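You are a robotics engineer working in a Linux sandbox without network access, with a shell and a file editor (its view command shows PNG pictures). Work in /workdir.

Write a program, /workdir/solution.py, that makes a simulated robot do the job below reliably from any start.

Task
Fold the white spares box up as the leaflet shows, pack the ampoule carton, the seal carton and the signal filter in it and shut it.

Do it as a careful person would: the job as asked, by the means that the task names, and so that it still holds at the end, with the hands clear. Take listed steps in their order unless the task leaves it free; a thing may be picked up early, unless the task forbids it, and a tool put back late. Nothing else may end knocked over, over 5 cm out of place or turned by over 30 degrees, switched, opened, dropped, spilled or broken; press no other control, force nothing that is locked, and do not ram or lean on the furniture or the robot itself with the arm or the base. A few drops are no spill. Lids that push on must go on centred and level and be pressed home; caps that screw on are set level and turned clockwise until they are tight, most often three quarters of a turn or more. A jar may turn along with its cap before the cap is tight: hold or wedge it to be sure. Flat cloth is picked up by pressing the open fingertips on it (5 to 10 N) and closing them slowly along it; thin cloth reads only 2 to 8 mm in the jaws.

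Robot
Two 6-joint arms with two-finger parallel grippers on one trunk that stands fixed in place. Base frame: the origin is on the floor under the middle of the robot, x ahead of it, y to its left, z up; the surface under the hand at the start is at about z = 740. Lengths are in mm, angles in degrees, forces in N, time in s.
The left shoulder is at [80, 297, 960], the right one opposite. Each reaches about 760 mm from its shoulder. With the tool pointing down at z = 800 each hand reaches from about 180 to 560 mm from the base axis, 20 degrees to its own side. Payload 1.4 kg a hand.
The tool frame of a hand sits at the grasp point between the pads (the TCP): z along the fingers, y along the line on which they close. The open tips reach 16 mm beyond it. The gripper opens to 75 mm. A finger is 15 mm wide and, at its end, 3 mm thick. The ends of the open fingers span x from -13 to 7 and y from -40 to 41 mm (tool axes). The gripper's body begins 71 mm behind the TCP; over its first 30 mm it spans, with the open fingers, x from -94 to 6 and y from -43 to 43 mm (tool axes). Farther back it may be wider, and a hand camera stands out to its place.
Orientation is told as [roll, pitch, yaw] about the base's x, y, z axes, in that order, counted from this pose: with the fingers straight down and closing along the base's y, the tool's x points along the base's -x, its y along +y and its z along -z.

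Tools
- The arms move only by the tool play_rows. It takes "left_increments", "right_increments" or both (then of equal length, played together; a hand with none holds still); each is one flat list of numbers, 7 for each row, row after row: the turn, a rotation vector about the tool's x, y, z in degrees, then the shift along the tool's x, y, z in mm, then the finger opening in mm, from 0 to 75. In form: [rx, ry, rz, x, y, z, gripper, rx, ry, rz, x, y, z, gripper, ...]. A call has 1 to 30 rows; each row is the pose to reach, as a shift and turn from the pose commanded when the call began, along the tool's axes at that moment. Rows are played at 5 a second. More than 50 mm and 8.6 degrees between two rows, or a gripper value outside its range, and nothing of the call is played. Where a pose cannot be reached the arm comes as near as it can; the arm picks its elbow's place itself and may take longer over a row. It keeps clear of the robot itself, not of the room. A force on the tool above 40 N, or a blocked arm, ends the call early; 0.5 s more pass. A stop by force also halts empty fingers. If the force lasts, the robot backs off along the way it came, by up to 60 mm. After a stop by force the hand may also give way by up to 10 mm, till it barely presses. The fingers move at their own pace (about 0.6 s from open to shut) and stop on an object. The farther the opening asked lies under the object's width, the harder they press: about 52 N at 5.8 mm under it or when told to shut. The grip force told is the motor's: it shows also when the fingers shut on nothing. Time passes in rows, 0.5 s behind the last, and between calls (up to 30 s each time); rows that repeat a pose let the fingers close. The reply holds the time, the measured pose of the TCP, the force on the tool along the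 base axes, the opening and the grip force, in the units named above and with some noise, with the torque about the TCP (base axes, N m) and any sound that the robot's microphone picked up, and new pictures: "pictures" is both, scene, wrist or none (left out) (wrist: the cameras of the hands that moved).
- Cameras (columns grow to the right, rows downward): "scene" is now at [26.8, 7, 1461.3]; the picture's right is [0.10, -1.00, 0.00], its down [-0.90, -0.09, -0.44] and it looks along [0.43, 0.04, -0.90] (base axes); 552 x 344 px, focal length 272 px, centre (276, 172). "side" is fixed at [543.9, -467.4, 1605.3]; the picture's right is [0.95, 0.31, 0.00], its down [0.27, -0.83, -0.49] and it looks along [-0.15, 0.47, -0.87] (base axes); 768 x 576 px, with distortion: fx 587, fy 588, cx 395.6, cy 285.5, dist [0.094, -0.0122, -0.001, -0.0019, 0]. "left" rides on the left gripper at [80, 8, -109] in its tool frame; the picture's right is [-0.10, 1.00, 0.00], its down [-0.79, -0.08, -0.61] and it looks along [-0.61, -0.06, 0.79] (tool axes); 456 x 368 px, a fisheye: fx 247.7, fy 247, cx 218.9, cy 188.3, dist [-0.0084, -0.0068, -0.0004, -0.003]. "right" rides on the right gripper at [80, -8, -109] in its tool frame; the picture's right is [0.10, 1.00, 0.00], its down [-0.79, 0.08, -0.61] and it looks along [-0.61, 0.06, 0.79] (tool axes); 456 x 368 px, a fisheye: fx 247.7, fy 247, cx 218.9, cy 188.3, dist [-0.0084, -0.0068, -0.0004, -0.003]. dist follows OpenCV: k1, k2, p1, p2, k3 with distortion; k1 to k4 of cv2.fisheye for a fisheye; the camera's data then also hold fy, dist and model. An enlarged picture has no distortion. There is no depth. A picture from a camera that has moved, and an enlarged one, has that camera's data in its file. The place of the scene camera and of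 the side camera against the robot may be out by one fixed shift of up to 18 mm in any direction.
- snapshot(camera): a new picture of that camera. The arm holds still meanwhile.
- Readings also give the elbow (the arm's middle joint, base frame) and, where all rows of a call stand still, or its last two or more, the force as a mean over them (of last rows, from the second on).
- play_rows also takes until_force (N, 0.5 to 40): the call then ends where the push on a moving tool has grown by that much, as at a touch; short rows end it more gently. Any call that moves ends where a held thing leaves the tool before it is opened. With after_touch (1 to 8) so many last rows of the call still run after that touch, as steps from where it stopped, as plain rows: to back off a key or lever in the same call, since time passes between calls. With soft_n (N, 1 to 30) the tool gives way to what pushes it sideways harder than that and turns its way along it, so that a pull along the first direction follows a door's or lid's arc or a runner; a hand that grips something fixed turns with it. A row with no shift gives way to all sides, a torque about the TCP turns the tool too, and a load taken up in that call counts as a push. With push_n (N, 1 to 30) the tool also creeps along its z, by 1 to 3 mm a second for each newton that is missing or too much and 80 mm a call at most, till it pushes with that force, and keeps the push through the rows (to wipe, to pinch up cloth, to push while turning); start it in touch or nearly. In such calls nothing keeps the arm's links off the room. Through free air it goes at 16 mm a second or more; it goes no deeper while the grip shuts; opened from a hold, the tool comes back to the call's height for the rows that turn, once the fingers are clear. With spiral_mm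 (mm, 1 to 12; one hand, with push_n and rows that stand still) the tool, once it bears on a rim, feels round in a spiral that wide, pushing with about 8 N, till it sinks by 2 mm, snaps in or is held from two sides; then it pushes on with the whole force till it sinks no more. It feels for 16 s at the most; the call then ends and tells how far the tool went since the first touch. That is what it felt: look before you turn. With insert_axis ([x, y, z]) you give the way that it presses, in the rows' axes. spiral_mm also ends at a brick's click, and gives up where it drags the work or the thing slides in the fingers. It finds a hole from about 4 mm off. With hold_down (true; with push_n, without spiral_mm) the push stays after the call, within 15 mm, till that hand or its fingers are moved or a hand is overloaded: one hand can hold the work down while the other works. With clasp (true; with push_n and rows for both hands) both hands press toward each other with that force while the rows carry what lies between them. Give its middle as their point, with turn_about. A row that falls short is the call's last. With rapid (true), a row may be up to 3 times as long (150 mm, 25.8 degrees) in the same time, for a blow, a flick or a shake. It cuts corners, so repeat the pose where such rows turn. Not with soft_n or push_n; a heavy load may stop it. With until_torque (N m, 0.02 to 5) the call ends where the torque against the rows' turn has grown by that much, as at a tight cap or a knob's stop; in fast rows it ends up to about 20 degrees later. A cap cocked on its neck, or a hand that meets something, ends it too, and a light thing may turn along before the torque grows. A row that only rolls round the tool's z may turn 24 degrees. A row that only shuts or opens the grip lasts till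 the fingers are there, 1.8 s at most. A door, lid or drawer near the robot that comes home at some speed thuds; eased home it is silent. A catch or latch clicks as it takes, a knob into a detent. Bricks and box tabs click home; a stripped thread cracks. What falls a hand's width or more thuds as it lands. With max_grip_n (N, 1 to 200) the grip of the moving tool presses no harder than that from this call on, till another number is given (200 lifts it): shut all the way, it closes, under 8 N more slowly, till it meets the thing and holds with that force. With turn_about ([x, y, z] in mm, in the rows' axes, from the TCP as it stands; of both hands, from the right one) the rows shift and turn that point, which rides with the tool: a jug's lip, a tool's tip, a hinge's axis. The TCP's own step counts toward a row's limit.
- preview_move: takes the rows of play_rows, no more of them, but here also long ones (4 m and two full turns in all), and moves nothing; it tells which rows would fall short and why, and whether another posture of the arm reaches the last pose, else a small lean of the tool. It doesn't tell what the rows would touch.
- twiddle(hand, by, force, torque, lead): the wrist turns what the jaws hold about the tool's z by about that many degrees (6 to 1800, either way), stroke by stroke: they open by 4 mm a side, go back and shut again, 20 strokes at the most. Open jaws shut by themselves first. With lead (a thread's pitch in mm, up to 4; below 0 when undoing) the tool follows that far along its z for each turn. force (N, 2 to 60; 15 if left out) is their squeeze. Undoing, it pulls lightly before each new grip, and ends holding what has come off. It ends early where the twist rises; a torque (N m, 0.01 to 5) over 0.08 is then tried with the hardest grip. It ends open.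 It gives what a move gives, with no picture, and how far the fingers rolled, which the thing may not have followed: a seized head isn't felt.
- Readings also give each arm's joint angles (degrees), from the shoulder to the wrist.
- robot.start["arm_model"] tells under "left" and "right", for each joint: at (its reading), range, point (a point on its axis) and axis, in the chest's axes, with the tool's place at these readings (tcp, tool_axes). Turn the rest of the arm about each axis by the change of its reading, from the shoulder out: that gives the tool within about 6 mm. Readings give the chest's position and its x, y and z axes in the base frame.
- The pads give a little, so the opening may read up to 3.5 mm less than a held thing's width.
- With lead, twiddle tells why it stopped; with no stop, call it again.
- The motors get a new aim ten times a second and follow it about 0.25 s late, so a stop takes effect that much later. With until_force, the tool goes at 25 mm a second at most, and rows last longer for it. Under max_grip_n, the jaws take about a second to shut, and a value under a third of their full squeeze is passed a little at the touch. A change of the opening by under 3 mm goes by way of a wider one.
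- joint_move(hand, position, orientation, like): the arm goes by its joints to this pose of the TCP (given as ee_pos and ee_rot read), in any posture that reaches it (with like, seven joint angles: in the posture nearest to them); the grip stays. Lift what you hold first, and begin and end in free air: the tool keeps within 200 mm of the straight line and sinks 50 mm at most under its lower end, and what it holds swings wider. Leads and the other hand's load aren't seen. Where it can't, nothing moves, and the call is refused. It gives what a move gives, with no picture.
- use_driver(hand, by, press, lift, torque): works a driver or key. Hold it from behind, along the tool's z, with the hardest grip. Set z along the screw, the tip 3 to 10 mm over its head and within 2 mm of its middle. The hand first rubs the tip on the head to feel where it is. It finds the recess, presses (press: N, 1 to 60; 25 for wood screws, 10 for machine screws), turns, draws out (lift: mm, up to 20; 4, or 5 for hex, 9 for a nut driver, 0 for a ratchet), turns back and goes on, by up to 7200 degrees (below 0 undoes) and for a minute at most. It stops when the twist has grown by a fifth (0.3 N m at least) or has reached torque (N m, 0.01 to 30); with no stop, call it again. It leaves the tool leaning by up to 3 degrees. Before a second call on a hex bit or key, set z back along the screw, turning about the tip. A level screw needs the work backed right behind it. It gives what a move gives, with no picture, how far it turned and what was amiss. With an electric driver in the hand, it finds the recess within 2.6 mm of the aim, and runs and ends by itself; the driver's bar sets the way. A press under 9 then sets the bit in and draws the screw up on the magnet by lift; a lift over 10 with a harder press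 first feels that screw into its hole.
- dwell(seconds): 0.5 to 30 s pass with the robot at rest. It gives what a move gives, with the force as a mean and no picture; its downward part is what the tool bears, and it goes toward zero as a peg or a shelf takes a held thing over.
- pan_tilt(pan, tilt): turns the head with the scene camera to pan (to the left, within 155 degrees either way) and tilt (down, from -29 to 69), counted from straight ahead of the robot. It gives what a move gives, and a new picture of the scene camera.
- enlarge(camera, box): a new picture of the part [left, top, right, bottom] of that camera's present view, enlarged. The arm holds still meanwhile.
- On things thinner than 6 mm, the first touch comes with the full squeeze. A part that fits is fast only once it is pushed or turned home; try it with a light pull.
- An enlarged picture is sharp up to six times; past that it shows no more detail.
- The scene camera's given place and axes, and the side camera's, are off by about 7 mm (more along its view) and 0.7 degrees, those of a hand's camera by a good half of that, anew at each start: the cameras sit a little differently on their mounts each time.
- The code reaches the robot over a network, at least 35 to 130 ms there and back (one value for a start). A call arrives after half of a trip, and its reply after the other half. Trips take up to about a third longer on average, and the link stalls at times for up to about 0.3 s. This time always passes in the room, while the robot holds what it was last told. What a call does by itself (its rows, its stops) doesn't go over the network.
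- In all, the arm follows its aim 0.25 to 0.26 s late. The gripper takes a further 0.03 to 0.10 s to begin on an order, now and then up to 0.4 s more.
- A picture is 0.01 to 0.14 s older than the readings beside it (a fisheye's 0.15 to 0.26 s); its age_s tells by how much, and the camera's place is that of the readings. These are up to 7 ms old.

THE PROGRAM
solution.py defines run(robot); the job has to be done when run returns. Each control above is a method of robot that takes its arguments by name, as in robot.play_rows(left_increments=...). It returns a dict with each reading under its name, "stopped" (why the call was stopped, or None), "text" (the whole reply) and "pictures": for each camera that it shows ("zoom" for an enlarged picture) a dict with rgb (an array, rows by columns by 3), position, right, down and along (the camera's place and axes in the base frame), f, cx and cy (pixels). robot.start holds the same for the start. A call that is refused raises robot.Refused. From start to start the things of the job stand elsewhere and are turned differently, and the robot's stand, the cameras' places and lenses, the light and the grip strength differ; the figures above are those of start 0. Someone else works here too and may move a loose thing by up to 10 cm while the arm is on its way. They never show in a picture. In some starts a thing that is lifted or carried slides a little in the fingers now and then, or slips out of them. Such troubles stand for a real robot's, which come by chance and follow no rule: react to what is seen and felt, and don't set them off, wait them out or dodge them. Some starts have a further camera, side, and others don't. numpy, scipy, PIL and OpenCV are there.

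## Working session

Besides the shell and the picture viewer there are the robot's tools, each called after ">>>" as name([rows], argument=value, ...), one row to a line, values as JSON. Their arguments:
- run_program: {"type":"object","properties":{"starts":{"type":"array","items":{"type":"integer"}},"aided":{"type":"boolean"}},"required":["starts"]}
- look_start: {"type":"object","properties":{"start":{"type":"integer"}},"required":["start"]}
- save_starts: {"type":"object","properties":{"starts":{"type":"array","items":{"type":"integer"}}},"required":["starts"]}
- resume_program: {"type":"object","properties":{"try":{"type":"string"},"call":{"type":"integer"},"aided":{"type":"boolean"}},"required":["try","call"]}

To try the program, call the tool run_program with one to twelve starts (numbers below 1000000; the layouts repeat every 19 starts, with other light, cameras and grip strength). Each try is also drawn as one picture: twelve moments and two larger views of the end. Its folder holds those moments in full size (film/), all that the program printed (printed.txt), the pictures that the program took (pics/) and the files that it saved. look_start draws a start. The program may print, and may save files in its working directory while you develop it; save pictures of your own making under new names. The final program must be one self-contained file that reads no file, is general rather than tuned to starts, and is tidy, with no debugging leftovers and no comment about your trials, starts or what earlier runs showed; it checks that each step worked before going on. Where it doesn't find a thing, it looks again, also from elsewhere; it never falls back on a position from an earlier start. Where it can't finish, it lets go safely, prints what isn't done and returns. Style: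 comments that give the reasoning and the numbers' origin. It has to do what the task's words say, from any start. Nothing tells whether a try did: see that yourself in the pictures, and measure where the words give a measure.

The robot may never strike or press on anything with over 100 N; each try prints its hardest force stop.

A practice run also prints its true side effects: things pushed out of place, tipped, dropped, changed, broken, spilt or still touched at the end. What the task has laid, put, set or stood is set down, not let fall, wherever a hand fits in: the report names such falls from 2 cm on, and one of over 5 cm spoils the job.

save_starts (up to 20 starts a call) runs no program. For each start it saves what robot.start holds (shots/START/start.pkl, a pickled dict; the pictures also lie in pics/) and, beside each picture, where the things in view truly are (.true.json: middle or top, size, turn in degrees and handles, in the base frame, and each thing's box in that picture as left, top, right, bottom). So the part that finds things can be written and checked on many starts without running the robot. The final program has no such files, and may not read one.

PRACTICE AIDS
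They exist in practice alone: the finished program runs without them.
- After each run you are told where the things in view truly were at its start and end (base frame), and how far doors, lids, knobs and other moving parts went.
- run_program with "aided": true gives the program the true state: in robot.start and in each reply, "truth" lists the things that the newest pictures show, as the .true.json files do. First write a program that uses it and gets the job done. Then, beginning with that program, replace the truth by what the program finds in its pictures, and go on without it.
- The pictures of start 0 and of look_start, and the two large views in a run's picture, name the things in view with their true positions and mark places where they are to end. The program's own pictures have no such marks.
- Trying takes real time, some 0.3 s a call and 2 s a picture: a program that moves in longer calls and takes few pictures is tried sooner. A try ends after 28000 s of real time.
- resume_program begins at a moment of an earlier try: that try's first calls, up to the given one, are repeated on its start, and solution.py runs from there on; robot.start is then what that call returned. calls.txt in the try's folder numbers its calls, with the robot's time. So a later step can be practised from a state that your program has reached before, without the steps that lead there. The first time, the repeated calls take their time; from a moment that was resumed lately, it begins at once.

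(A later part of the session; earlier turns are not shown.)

>>> resume_program(try="runs/044_start16", call=311, aided=true)

```text
start 16: the program crashed; ended at 485 s after 3 calls; force stops 0; side effects: none; picture: runs/045_start16/film.png
truly, at the start (base frame, mm): white spares box middle [379.0, -60.0, 741.0], turned -2.0 degrees; ampoule carton middle [331.0, -437.0, 750.0], turned -107.0 degrees; white spares box inside top [379.0, -58.0, 743.0], turned -2.0 degrees; seal carton middle [614.0, -366.0, 750.0], turned -179.0 degrees; signal filter middle [469.0, 313.0, 750.0], turned 12.0 degrees; white spares box inner wall middle [374.0, -219.0, 741.0], turned to -0.0 degrees (shut 90.0, open 0.0); white spares box wall top middle [374.0, -193.0, 741.0], turned to -0.0 degrees (shut 90.0, open 0.0); white spares box lid flap middle [389.0, 243.0, 741.0], turned to 0.0 degrees (shut 90.0, open 0.0); white spares box left front ear middle [250.0, -163.0, 741.0], turned to -0.0 degrees (shut 90.0, open 0.0); white spares box front wall middle [375.0, -165.0, 741.0], turned to -0.0 degrees (shut 90.0, open 0.0); white spares box left side middle [253.0, -55.0, 741.0], turned to 0.0 degrees (shut 90.0, open 0.0); white spares box right front ear middle [501.0, -171.0, 741.0], turned to -0.0 degrees (shut 90.0, open 0.0); white spares box lid middle [386.0, 147.0, 741.0], turned to 0.0 degrees (shut 90.0, open 0.0); white spares box left lid wing middle [271.0, 154.0, 741.0], turned to 0.0 degrees (shut 90.0, open 0.0); white spares box right side middle [505.0, -64.0, 741.0], turned to 0.0 degrees (shut 90.0, open 0.0); white spares box right lid wing middle [502.0, 146.0, 741.0], turned to 0.0 degrees (shut 90.0, open 0.0)
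truly, at the end (base frame, mm): white spares box middle [345.0, -50.0, 741.0], turned 2.0 degrees; ampoule carton middle [331.0, -437.0, 750.0], turned -107.0 degrees; white spares box inside top [345.0, -48.0, 743.0], turned 2.0 degrees; seal carton middle [614.0, -366.0, 750.0], turned -179.0 degrees; signal filter middle [469.0, 313.0, 750.0], turned 12.0 degrees; white spares box left lid wing middle [224.0, 156.0, 742.0], turned to 0.7 degrees (shut 90.0, open 0.0); white spares box lid middle [340.0, 156.0, 742.0], turned to -0.1 degrees (shut 90.0, open 0.0); white spares box left back ear middle [268.0, 30.0, 766.0], turned to 82.6 degrees (shut 90.0, open 0.0); white spares box lid flap middle [337.0, 252.0, 742.0], turned to 0.0 degrees (shut 90.0, open 0.0); white spares box back wall middle [343.0, 56.0, 742.0], turned to 0.1 degrees (shut 90.0, open 0.0); white spares box wall top middle [348.0, -128.0, 790.0], turned to 81.5 degrees (shut 90.0, open 0.0); white spares box left front ear middle [275.0, -130.0, 766.0], turned to 89.6 degrees (shut 90.0, open 0.0); white spares box front wall middle [348.0, -132.0, 766.0], turned to 89.5 degrees (shut 90.0, open 0.0); white spares box inner wall middle [347.0, -125.0, 767.0], turned to 97.5 degrees (shut 90.0, open 0.0); white spares box left side middle [244.0, -53.0, 766.0], turned to 88.9 degrees (shut 90.0, open 0.0); white spares box right front ear middle [420.0, -126.0, 766.0], turned to 89.6 degrees (shut 90.0, open 0.0)
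truly, parts that move: white spares box inner wall turns from 90 (shut) to 0 (open) degrees: -0 at the start, -0 to 109.5 on the way, 97.5 at the end; white spares box wall top turns from 90 (shut) to 0 (open) degrees: -0 at the start, -0 to 95.5 on the way, 81.5 at the end; white spares box lid flap turns from 90 (shut) to 0 (open) degrees: 0 at the start, 0 to 0 on the way, 0 at the end; white spares box left front ear turns from 90 (shut) to 0 (open) degrees: -0 at the start, -0 to 90.7 on the way, 89.6 at the end; white spares box front wall turns from 90 (shut) to 0 (open) degrees: -0 at the start, -0 to 90.6 on the way, 89.5 at the end; white spares box left side turns from 90 (shut) to 0 (open) degrees: 0 at the start, 0 to 90.1 on the way, 88.9 at the end; white spares box right front ear turns from 90 (shut) to 0 (open) degrees: -0 at the start, -0 to 90.5 on the way, 89.6 at the end; white spares box lid turns from 90 (shut) to 0 (open) degrees: 0 at the start, -0.1 to 0 on the way, -0.1 at the end
Traceback (most recent call last):
  File "solution.py", line 1148, in run
    def run(robot): staged(robot,Folder,[s_w1,s_w2,s_fl,s_back])
                    ~~~~~~^^^^^^^^^^^^^^^^^^^^^^^^^^^^^^^^^^^^^^
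  File "solution.py", line 1050, in staged
    f(job)
    ~^^^^^
  File "solution.py", line 1131, in s_w1
    J.crease(L,'wing-',15,1,90)
    ~~~~~~~~^^^^^^^^^^^^^^^^^^^
  File "solution.py", line 957, in crease
    self.rig.travel(arm, Astride(self.box, name, along, turned).pose(15, 55, 0, 75))
    ~~~~~~~~~~~~~~~^^^^^^^^^^^^^^^^^^^^^^^^^^^^^^^^^^^^^^^^^^^^^^^^^^^^^^^^^^^^^^^^^
  File "solution.py", line 644, in travel
    raise Trouble('the %s hand was stopped on its way' % arm.name)
<run_path>.Trouble: the left hand was stopped on its way
```

```bash
cd /workdir && ./lg | grep -v ' shut \| twist \| land ' | sed -E 's/ (s[-+]|[fb]e[-+]|fw|top|iw)=[0-9]+\??//g' | cut -c1-190
```

```text
    > play_rows stopped in row 15 (left hand): the arm was blocked (arm near the robot's body); the commanded pose is now the measured one
```

```bash
cd /workdir; ls; cat src/ORDER; wc -l src/*.py exp.py t_a.py; cat mk lg
```

```text
exp.py
exp_ear.py
exp_pinch.py
geo.py
lg
lg2
lib.py
mk
mont.py
old
pics
rect.py
runs
sheet.py
shots
solution.py
src
start0
summ.py
t.py
t2.py
t3.py
t_a.py
t_ramp.py
t_wig.py
kin box see arm find job fold dev
  279 src/arm.py
  114 src/box.py
   76 src/dev.py
   47 src/find.py
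  160 src/fold.py
   97 src/job.py
   50 src/kin.py
  228 src/see.py
   76 exp.py
   21 t_a.py
 1148 total
#!/usr/bin/env python3
# usage: mk [file...] [RUNNUMBER:mark[:stage]]
import sys,glob,base64,pickle,os
os.chdir('/workdir')
fs=[a for a in sys.argv[1:] if ':' not in a] or ['exp.py']; res='RESUME = None\n'
for a in sys.argv[1:]:
    if ':' in a:
        n,m,*stg=a.split(':'); d=glob.glob('runs/%03d_*'%int(n))[0]; b=open(d+'/mark_%s.pkl'%m,'rb').read()
        res='RESUME = (%r, %r)\n'%(stg[0] if stg else m,base64.b64encode(b).decode()); print('try',d,'call',pickle.loads(b)['n'])
src=''.join(open(f).read() for f in ['src/%s.py'%n for n in open('src/ORDER').read().split()]+fs)+res
compile(src,'solution.py','exec'); open('solution.py','w').write(src)
#!/bin/bash
cd /workdir; d=$(ls -d runs/* | sort -t/ -k2 -n | tail -1); cat $(find $d -name log.txt)
```

```bash
cd /workdir; cat src/kin.py src/box.py src/see.py
```

```text
"""Fold the white spares box, pack it and shut it."""
from contextlib import suppress
from dataclasses import dataclass, field, replace

import cv2
import numpy as np
from scipy.linalg import block_diag
from scipy.optimize import least_squares
from scipy.spatial.transform import Rotation as Rot

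UP = np.array([0.0, 0.0, 1.0])
DOWN = np.diag([-1.0, 1.0, -1.0])        # the tool's axes with the fingers down and no yaw


class Trouble(Exception):
    """A step did not work."""


def rv(v):
    """The rotation matrix of a rotation vector in degrees."""
    return Rot.from_rotvec(np.array(v, float), degrees=True).as_matrix()


def to_rv(R):
    return Rot.from_matrix(R).as_rotvec(degrees=True)


def unit(v):
    v = np.asarray(v, float)
    return v / np.linalg.norm(v)


def sin(degrees):
    return np.sin(np.radians(degrees))


def cos(degrees):
    return np.cos(np.radians(degrees))


def cross(a, b):
    """np.cross for rows of three, without its overhead."""
    return a[..., [1, 2, 0]] * b[..., [2, 0, 1]] - a[..., [2, 0, 1]] * b[..., [1, 2, 0]]


def tool_axes(z, x):
    """The tool's axes from the way the fingers point and, roughly, the side that the hand camera is on."""
    z = unit(z)
    x = unit(x - z * np.dot(x, z))
    return np.column_stack([x, np.cross(z, x), z])


# ---------------------------------------------------------------- the box
# The blank in its own frame: u across, v from the front wall to the lid, w up from the card's middle plane.
# The outline was measured on rectified pictures of the flat blank.
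TABLE, CARD = 740.0, 3.0


def both_halves(half):
    return half + [(-u, v) for u, v in half[::-1]]


def mirrored(points, su):
    return [(su * u, v) for u, v in points]


# name: (parent, a point of the crease, the way from the crease into the panel, outline)
PANELS = {
    'base': (None, (0, 0), (0, 1), both_halves([(101.5, -81.5), (101.5, -78), (101.5, 78), (101.5, 81.5)])),
    'front': ('base', (0, -81.5), (0, -1), both_halves([(101.5, -81.5), (103, -87), (103, -129.5), (99.5, -129.5)])),
    'top': ('front', (0, -129.5), (0, -1), both_halves([(99.5, -129.5), (99.5, -136.5)])),
    'inner': ('top', (0, -136.5), (0, -1), both_halves([(99.5, -136.5), (96, -180.2), (72.5, -180.2), (71, -183.2),
                                                         (39, -183.2), (37.5, -180.2)])),
    'back': ('base', (0, 81.5), (0, 1), both_halves([(101.5, 81.5), (101.5, 129.5), (97.2, 129.5)])),
    'lid': ('back', (0, 129.5), (0, 1), both_halves([(97.2, 129.5), (97.2, 135.3), (97.2, 275.6), (97.2, 282.7), (92, 282.7)])),
    'flap': ('lid', (0, 282.7), (0, 1), both_halves([(92, 282.7), (80, 322.3)])),
}
for su, tag in ((-1, '-'), (1, '+')):
    PANELS['side' + tag] = ('base', (su * 101.5, 0), (su, 0), mirrored(
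        [(101.5, -78), (104.5, -78), (148, -78), (149.5, -78), (149.5, 78), (148, 78), (104.5, 78), (101.5, 78)], su))
    PANELS['front ear' + tag] = ('side' + tag, (su * 126, -78), (0, -1), mirrored(
        [(104.5, -78), (104.5, -136.4), (137.5, -136.4), (148, -116), (148, -78)], su))
    PANELS['back ear' + tag] = ('side' + tag, (su * 126, 78), (0, 1), mirrored(
        [(104.5, 78), (104.5, 132.7), (137.5, 132.7), (148, 113), (148, 78)], su))
    PANELS['wing' + tag] = ('lid', (su * 97.2, 205), (su, 0), mirrored(
        [(97.2, 135.3), (104.5, 136.7), (113, 142.2), (121, 150.7), (129, 162.9), (137.2, 179), (137.2, 260), (97.2, 275.6)], su))
SLOTS = [mirrored([(36.2, -76.7), (73.8, -76.7), (73.8, -71.9), (36.2, -71.9)], su) for su in (-1, 1)]
NAMES = list(PANELS)


def inside(outline, uv):
    """Which of the points lie within the outline (crossing number)."""
    a = np.array(outline, float)
    b = np.roll(a, -1, 0)
    u, v = uv[:, :1], uv[:, 1:2]
    with np.errstate(divide='ignore', invalid='ignore'):
        crossing = ((a[:, 1] > v) != (b[:, 1] > v)) & (u < a[:, 0] + (v - a[:, 1]) * (b[:, 0] - a[:, 0]) / (b[:, 1] - a[:, 1]))
    return crossing.sum(1) % 2 == 1


def edge_samples(step=4.0):
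    """Points along all edges: panel, place, outward normal, and the panel beyond it (-1 at a cut edge)."""
    rows = []
    for i, (parent, _, _, outline) in enumerate(PANELS.values()):
        for loop, sign in [(outline, 1)] + [(slot, -1) for slot in SLOTS if parent is None]:
            a = np.array(loop, float)
            b = np.roll(a, -1, 0)
            sign *= np.sign(np.sum(a[:, 0] * b[:, 1] - a[:, 1] * b[:, 0]))
            for p, q in zip(a, b):
                n = int(np.linalg.norm(q - p) / step)
                if n == 0:
                    continue
                out = sign * unit([q[1] - p[1], p[0] - q[0]])
                beyond = [j for j, other in enumerate(PANELS.values())
                          if j != i and inside(other[3], ((p + q) / 2 + 0.2 * out)[None])[0]]
                if not beyond or NAMES[beyond[0]] == parent:        # a crease is listed once, with its child panel
                    rows += [(i, *(p + (q - p) * (k + 0.5) / n), 0, *out, 0, beyond[0] if beyond else -1) for k in range(n)]
    rows = np.array(rows)
    return rows[:, 0].astype(int), rows[:, 1:4], rows[:, 4:7], rows[:, 7].astype(int)


EDGE_PANEL, EDGE_POINT, EDGE_OUT, EDGE_BEYOND = edge_samples()
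# CARRIES[i, j]: panel i moves when crease j is folded.
CARRIES = np.eye(len(NAMES), dtype=bool)
for i, name in enumerate(NAMES[1:], 1):
    CARRIES[i] |= CARRIES[NAMES.index(PANELS[name][0])]


class Box:
    """Where the box is and how far each crease is folded. Called with (u, v, height), it gives that point."""

    def __init__(self, x, y, yaw, angles=None):
        self.o = np.array([x, y, TABLE], float)
        self.R = rv([0, 0, yaw])
        self.angle = dict(angles or dict.fromkeys(NAMES, 0.0))

    def __call__(self, u, v, h):
        return self.o + self.R @ np.array([u, v, h], float)

    @property
    def yaw(self):
        return np.degrees(np.arctan2(self.R[1, 0], self.R[0, 0]))

    def local(self, p):
        return (p - self.o) @ self.R

    def copy(self, **angles):
        other = Box(0, 0, 0, {**self.angle, **angles})
        other.o, other.R = self.o.copy(), self.R.copy()
        return other

    def frames(self):
        """For each panel the turn and shift that take the flat blank to the room, and its crease's point and axis."""
        out = []
        for name, (parent, at, way, _) in PANELS.items():
            at, axis = np.array([*at, 0.0]), np.array([way[1], -way[0], 0.0])
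            R, t = (self.R, self(0, 0, CARD / 2)) if parent is None else out[NAMES.index(parent)][:2]
            fold = rv(axis * self.angle[name])
            out.append((R @ fold, t + R @ (at - fold @ at), t + R @ at, R @ axis))
        return [np.array(column) for column in zip(*out)]

    def point(self, name, u, v, w=0.0):
        R, t, _, _ = self.frames()
        return R[NAMES.index(name)] @ [u, v, w] + t[NAMES.index(name)]


# ---------------------------------------------------------------- cameras and the fit of the box to a picture
class View:
    """A picture with its camera. The pose may be replaced by a better one."""

    def __init__(self, picture, doubt=(0, 0)):
        self.doubt = doubt                                                # how far the pose may be out: mm, degrees
        self.rgb = np.asarray(picture['rgb'])
        self.p = np.array(picture['position'], float)
        self.R = Rot.from_matrix(np.column_stack([picture[k] for k in ('right', 'down', 'along')])).as_matrix()
        self.f = np.array([picture['f'], picture.get('fy', picture['f'])], float)
        self.c = np.array([picture['cx'], picture['cy']]) - 0.5          # to indices of pixel centres
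        self.fisheye = picture['dist'] if picture.get('model') == 'fisheye' else None
        # White card against brown table and brown flutes shows best in blue; the logarithm takes the light's level out.
        blue = self.rgb[..., 2].astype(np.float32)
        self.level = np.log(blue + 0.1 * np.percentile(blue, 90) + 1).astype(np.float32)
        self.hidden = np.zeros(blue.shape, np.uint8)
        if self.fisheye is not None:                                      # the lens is black beyond 56 degrees
            rows, columns = np.indices(blue.shape)
            self.hidden[np.hypot(columns - self.c[0], rows - self.c[1]) > 0.96 * self.f[0]] = 1

    def project(self, P):
        d = (P - self.p) @ self.R
        if self.fisheye is None:
            return self.c + self.f * d[..., :2] / np.maximum(d[..., 2:], 1e-3)
        r = np.linalg.norm(d[..., :2], axis=-1, keepdims=True) + 1e-9
        t = np.minimum(np.arctan2(r, d[..., 2:]), 1.3)
        return self.c + self.f * d[..., :2] / r * t * (1 + sum(k * t ** (2 * i + 2) for i, k in enumerate(self.fisheye)))

    def ray(self, pixel):
        xy = (np.asarray(pixel, float) - self.c) / self.f
        if self.fisheye is not None:
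            r = t = np.linalg.norm(xy, axis=-1, keepdims=True) + 1e-9
            for _ in range(6):
                t = r / (1 + sum(k * t ** (2 * i + 2) for i, k in enumerate(self.fisheye)))
            xy = xy / r * np.tan(np.minimum(t, 1.4))
        d = np.concatenate([xy, np.ones_like(xy[..., :1])], -1) @ self.R.T
        return d / np.linalg.norm(d, axis=-1, keepdims=True)

    def on_level(self, pixel, z):
        d = self.ray(pixel)
        return self.p + d * (z - self.p[2]) / np.minimum(d[..., 2:], -1e-3)

    def shows(self, pixel, margin=3):
        h, w = self.hidden.shape
        x, y = np.round(pixel).astype(int).T
        within = (x >= margin) & (x < w - margin) & (y >= margin) & (y < h - margin)
        return within & (self.hidden[y.clip(0, h - 1), x.clip(0, w - 1)] == 0)

    def hide(self, points, margin=0):
        """Mark what the convex hull of these points covers."""
        points = points[(points - self.p) @ self.R[:, 2] > 5]
        if len(points) > 2:
            hull = cv2.convexHull(self.project(points).clip(-3000, 3000).astype(np.int32))
            cv2.fillConvexPoly(self.hidden, hull, 1)
            cv2.polylines(self.hidden, [hull], True, 1, 2 * margin + 1)


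def sample(image, pixel):
    pixel = np.asarray(pixel, np.float32)
    flat = pixel.reshape(pixel.shape[0], -1, 2)
    return cv2.remap(image, flat[..., 0], flat[..., 1], cv2.INTER_LINEAR,
                     borderMode=cv2.BORDER_REPLICATE).reshape(pixel.shape[:-1] + image.shape[2:])


def first_panel(frames, eye, P):
    """How far along each line from the eye through P the first panel lies (1 is at P; inf if there is none)."""
    nearest = np.full(len(P), np.inf)
    for R, t, (parent, _, _, outline) in zip(frames[0], frames[1], PANELS.values()):
        e, d = (eye - t) @ R, (P - eye) @ R
        with np.errstate(divide='ignore', invalid='ignore'):
            for w in (-CARD / 2, CARD / 2):
                s = (w - e[2]) / d[:, 2]
                uv = e[:2] + s[:, None] * d[:, :2]
                hit = (s > 0) & (s < nearest) & (uv >= np.min(outline, 0)).all(1) & (uv <= np.max(outline, 0)).all(1)
                if hit.any():
                    hit[hit] = inside(outline, uv[hit])
                    for slot in SLOTS if parent is None else []:
                        hit[hit] = ~inside(slot, uv[hit])
                    nearest[hit] = s[hit]
    return nearest


def visible_edges(view, box, only=None):
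    """Where the picture should step from white to darker: panel, point, direction of the edge and way to the dark."""
    frames = box.frames()
    pick = np.ones(len(EDGE_PANEL), bool) if only is None else CARRIES[EDGE_PANEL, NAMES.index(only)]
    panel, beyond = EDGE_PANEL[pick], EDGE_BEYOND[pick]
    R = frames[0][panel]
    P = np.einsum('nij,nj->ni', R, EDGE_POINT[pick]) + frames[1][panel]
    out, normal = np.einsum('nij,nj->ni', R, EDGE_OUT[pick]), R[:, :, 2]
    along = np.cross(normal, out)
    to_eye = view.p - P
    distance = np.linalg.norm(to_eye, axis=1)
    across = np.cross(along, to_eye)
    across /= np.linalg.norm(across, axis=1, keepdims=True)
    across *= np.sign(np.sum(across * out, 1) + 1e-9)[:, None]
    face = normal * np.sign(np.sum(normal * to_eye, 1))[:, None] * CARD / 2
    cut = beyond < 0
    # The brown cut face counts once it is most of a pixel wide.
    flutes = cut & (np.sum(out * to_eye, 1) / distance * CARD * view.f[0] / distance > 0.8)
    # A crease is an outline where both its panels lie to one side of the line of sight.
    into_parent = np.einsum('nij,nj->ni', frames[0][beyond], EDGE_OUT[pick])
    rim = ~cut & (np.sum(into_parent * across, 1) < -0.1)
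    near = np.where(cut[:, None], P + face, P + across * CARD / 2)
    seen = first_panel(frames, view.p, near + 0.3 * across) > 1 - 4 / distance
    clear = np.isinf(first_panel(frames, view.p, near + 1.2 * across))
    use = seen & (flutes | (clear & (cut | rim)))
    # The far border of a cut face shows too where white card lies behind it.
    far = P - face
    behind = first_panel(frames, view.p, far + 1.2 * across)
    use_far = seen & flutes & (behind > 1) & np.isfinite(behind)
    panel, P = np.r_[panel[use], panel[use_far]], np.r_[near[use], far[use_far]]
    along, dark = np.r_[along[use], along[use_far]], np.r_[across[use], -across[use_far]]
    pixel = view.project(P)
    tangent = view.project(P + 0.1 * along) - pixel
    n = np.column_stack([-tangent[:, 1], tangent[:, 0]]) / (np.linalg.norm(tangent, axis=1, keepdims=True) + 1e-12)
    n *= np.sign(np.sum((view.project(P + 0.1 * dark) - pixel) * n, 1))[:, None]
    ok = view.shows(pixel) & ((P - view.p) @ view.R[:, 2] > 20)
    return panel[ok], P[ok], pixel[ok], n[ok], frames


def steps(view, pixel, n, reach):
    """The fall in brightness along each normal, every half pixel from -reach to reach, averaged over 5 pixels of edge."""
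    s = np.arange(-reach - 1, reach + 1.1, 0.5)
    line = pixel[:, None] + s[:, None] * n[:, None]
    tangent = np.column_stack([-n[:, 1], n[:, 0]])[:, None]
    level = sum(sample(view.level, line + k * tangent) for k in (-2, 0, 2)) / 3
    return s[2:-2], level[:, :-4] - level[:, 4:]


STEP = 0.13      # least fall of the log brightness, over 2 pixels, that counts as an edge; grain gives about 0.03


def support(view, box, only=None, reach=1.5):
    """How many of the edge points that should show do show, and how many should."""
    _, _, pixel, n, _ = visible_edges(view, box, only)
    if len(pixel) == 0:
        return 0.0, 0
    return float(np.clip(steps(view, pixel, n, reach)[1].max(1) / STEP - 0.5, 0, 1).sum()), len(pixel)


def edge_rows(view, box, reach):
    """For each edge point found: how far (pixels) the picture's edge lies from it, and how that changes with the
    camera's pose, the box's pose and the creases."""
    panel, P, pixel, n, frames = visible_edges(view, box)
    if len(P) == 0:
        return np.zeros(0), np.zeros((0, 6)), np.zeros((0, 6 + len(NAMES)))
    s, fall = steps(view, pixel, n, reach)
    peak = (fall[:, 1:-1] >= fall[:, :-2]) & (fall[:, 1:-1] > fall[:, 2:]) & (fall[:, 1:-1] > STEP)
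    k = np.argmax(peak * np.minimum(fall[:, 1:-1], 0.5) * np.exp(-0.5 * (s[1:-1] / reach) ** 2), 1) + 1
    a, b, c = (fall[np.arange(len(k)), k + j] for j in (-1, 0, 1))
    offset = np.where(peak.any(1), s[k] + 0.25 * (a - c) / np.minimum(a - 2 * b + c, -1e-6), 0)
    found = peak.any(1) & view.shows(pixel + offset[:, None] * n)
    slope = np.column_stack([np.sum((view.project(P + 0.1 * e) - pixel) * n, 1) / 0.1 for e in np.eye(3)])
    folding = np.einsum('nji,ji->nj', np.cross(P[:, None] - frames[2], slope[:, None]), frames[3]) * CARRIES[panel]
    return (offset[found], -np.c_[slope, np.radians(np.cross(P - view.p, slope))][found],
            np.c_[slope, np.radians(np.cross(P - box.o, slope)), np.radians(folding)][found])


def fit(views, box, place=(0, 0), tilt=(0, 0), folds={}, reaches=(6, 4, 3, 2, 2)):
    """Move the cameras, the box and its creases till the model's edges lie on the pictures'.

    The arguments tell how far each may be out (mm, degrees); 0 holds it. Views and box are changed in place.
    Returns the information matrix of the first camera's pose, and the standard error of each crease.
    """
    sigma = np.r_[np.repeat([view.doubt for view in views], 3), place[0], place[0], tilt[0], tilt[1], tilt[1], place[1],
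                  [folds.get(name, 0) for name in NAMES]]
    free = sigma > 0
    prior = np.diag(sigma[free] ** -2.0)
    moved = np.zeros(len(sigma))
    for reach in reaches:
        offset, of_camera, of_box = zip(*(edge_rows(view, box, reach) for view in views))
        offset, J = np.concatenate(offset), np.c_[block_diag(*of_camera), np.concatenate(of_box)]
        step = np.zeros(len(sigma))
        for scale in (reach, reach / 2, max(reach / 4, 0.5), max(reach / 6, 0.5)):
            # Neighbouring points share their errors, so each counts as one good to only a pixel and a half.
            weight = 1 / (1 + ((offset - J @ step) / scale) ** 2) ** 2 / 1.5 ** 2
            H = J.T @ (J * weight[:, None])
            step[free] = np.linalg.solve(H[np.ix_(free, free)] + prior, (J.T @ (weight * offset))[free] - prior @ moved[free])
        moved += step
        *cameras, whole, turns = np.split(step, 6 * np.arange(1, len(views) + 2))
        for view, change in zip(views, cameras):
            view.p, view.R = view.p + change[:3], rv(change[3:]) @ view.R
        box.o, box.R = box.o + whole[:3], rv(whole[3:]) @ box.R
        for name, turn in zip(NAMES, turns):
            box.angle[name] += turn
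    error = np.zeros(len(sigma))
    error[free] = np.sqrt(np.diag(np.linalg.inv(H[np.ix_(free, free)] + prior)))
    return H[:6, :6], dict(zip(NAMES, error[-len(NAMES):]))


def agreement(view, pixel, n, blur):
    """For each set of edge points, how many of them lie near an edge of the picture that runs their way."""
    smooth = cv2.GaussianBlur(view.level, (0, 0), blur)
    fall = -np.dstack([cv2.Sobel(smooth, cv2.CV_32F, 1, 0), cv2.Sobel(smooth, cv2.CV_32F, 0, 1)]) / 8
    fall *= (view.hidden == 0)[..., None] / np.maximum(np.linalg.norm(fall, axis=2, keepdims=True), 0.08 / blur)
    fall[[0, -1]] = fall[:, [0, -1]] = 0
    return (np.sum(sample(fall, pixel) * n, -1).clip(0) ** 2).sum(1)


def grid(*spans):
    """All combinations of steps from -limit to limit, for each (limit, step)."""
    return np.stack(np.meshgrid(*[step * np.arange(-round(limit / step), round(limit / step) + 1) for limit, step in spans]), -1).reshape(-1, len(spans))


def aim(view, box, spread):
    """Turn the camera, by up to spread degrees, to where the most edges agree: the start for fit."""
    _, P, _, n, _ = visible_edges(view, box)
    turns = view.R @ Rot.from_rotvec(grid((spread, 0.8), (spread, 0.8), (spread, 2)), degrees=True).as_matrix()
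    view.R = turns[agreement(view, view.project(view.p + (P[::2] - view.p) @ turns @ view.R.T), n[::2], 2).argmax()]


def shift(views, box, loose, distance, turn):
    """The box, moved and turned on the table to where the most edges of its known panels agree."""
    step = max(2, distance / 20)
    moves = grid((distance, step), (distance, step), (turn, max(1, turn / 8)))
    turns = Rot.from_rotvec(moves[:, 2:] * UP, degrees=True).as_matrix()
    score = -1e-3 * np.linalg.norm(moves, axis=1)
    for view in views:
        panel, P, _, n, _ = visible_edges(view, box)
        known = np.flatnonzero(~CARRIES[panel][:, [NAMES.index(name) for name in loose]].any(1))[::2]
        if len(known):
            moved = box.o + (P[known] - box.o) @ turns.transpose(0, 2, 1) + moves[:, None] * [1, 1, 0]
            score += agreement(view, view.project(moved), n[known], max(1, 0.4 * step * view.f[0] / np.linalg.norm(view.p - box.o)))
    dx, dy, yaw = moves[score.argmax()]
    return Box(box.o[0] + dx, box.o[1] + dy, box.yaw + yaw, box.angle)
```

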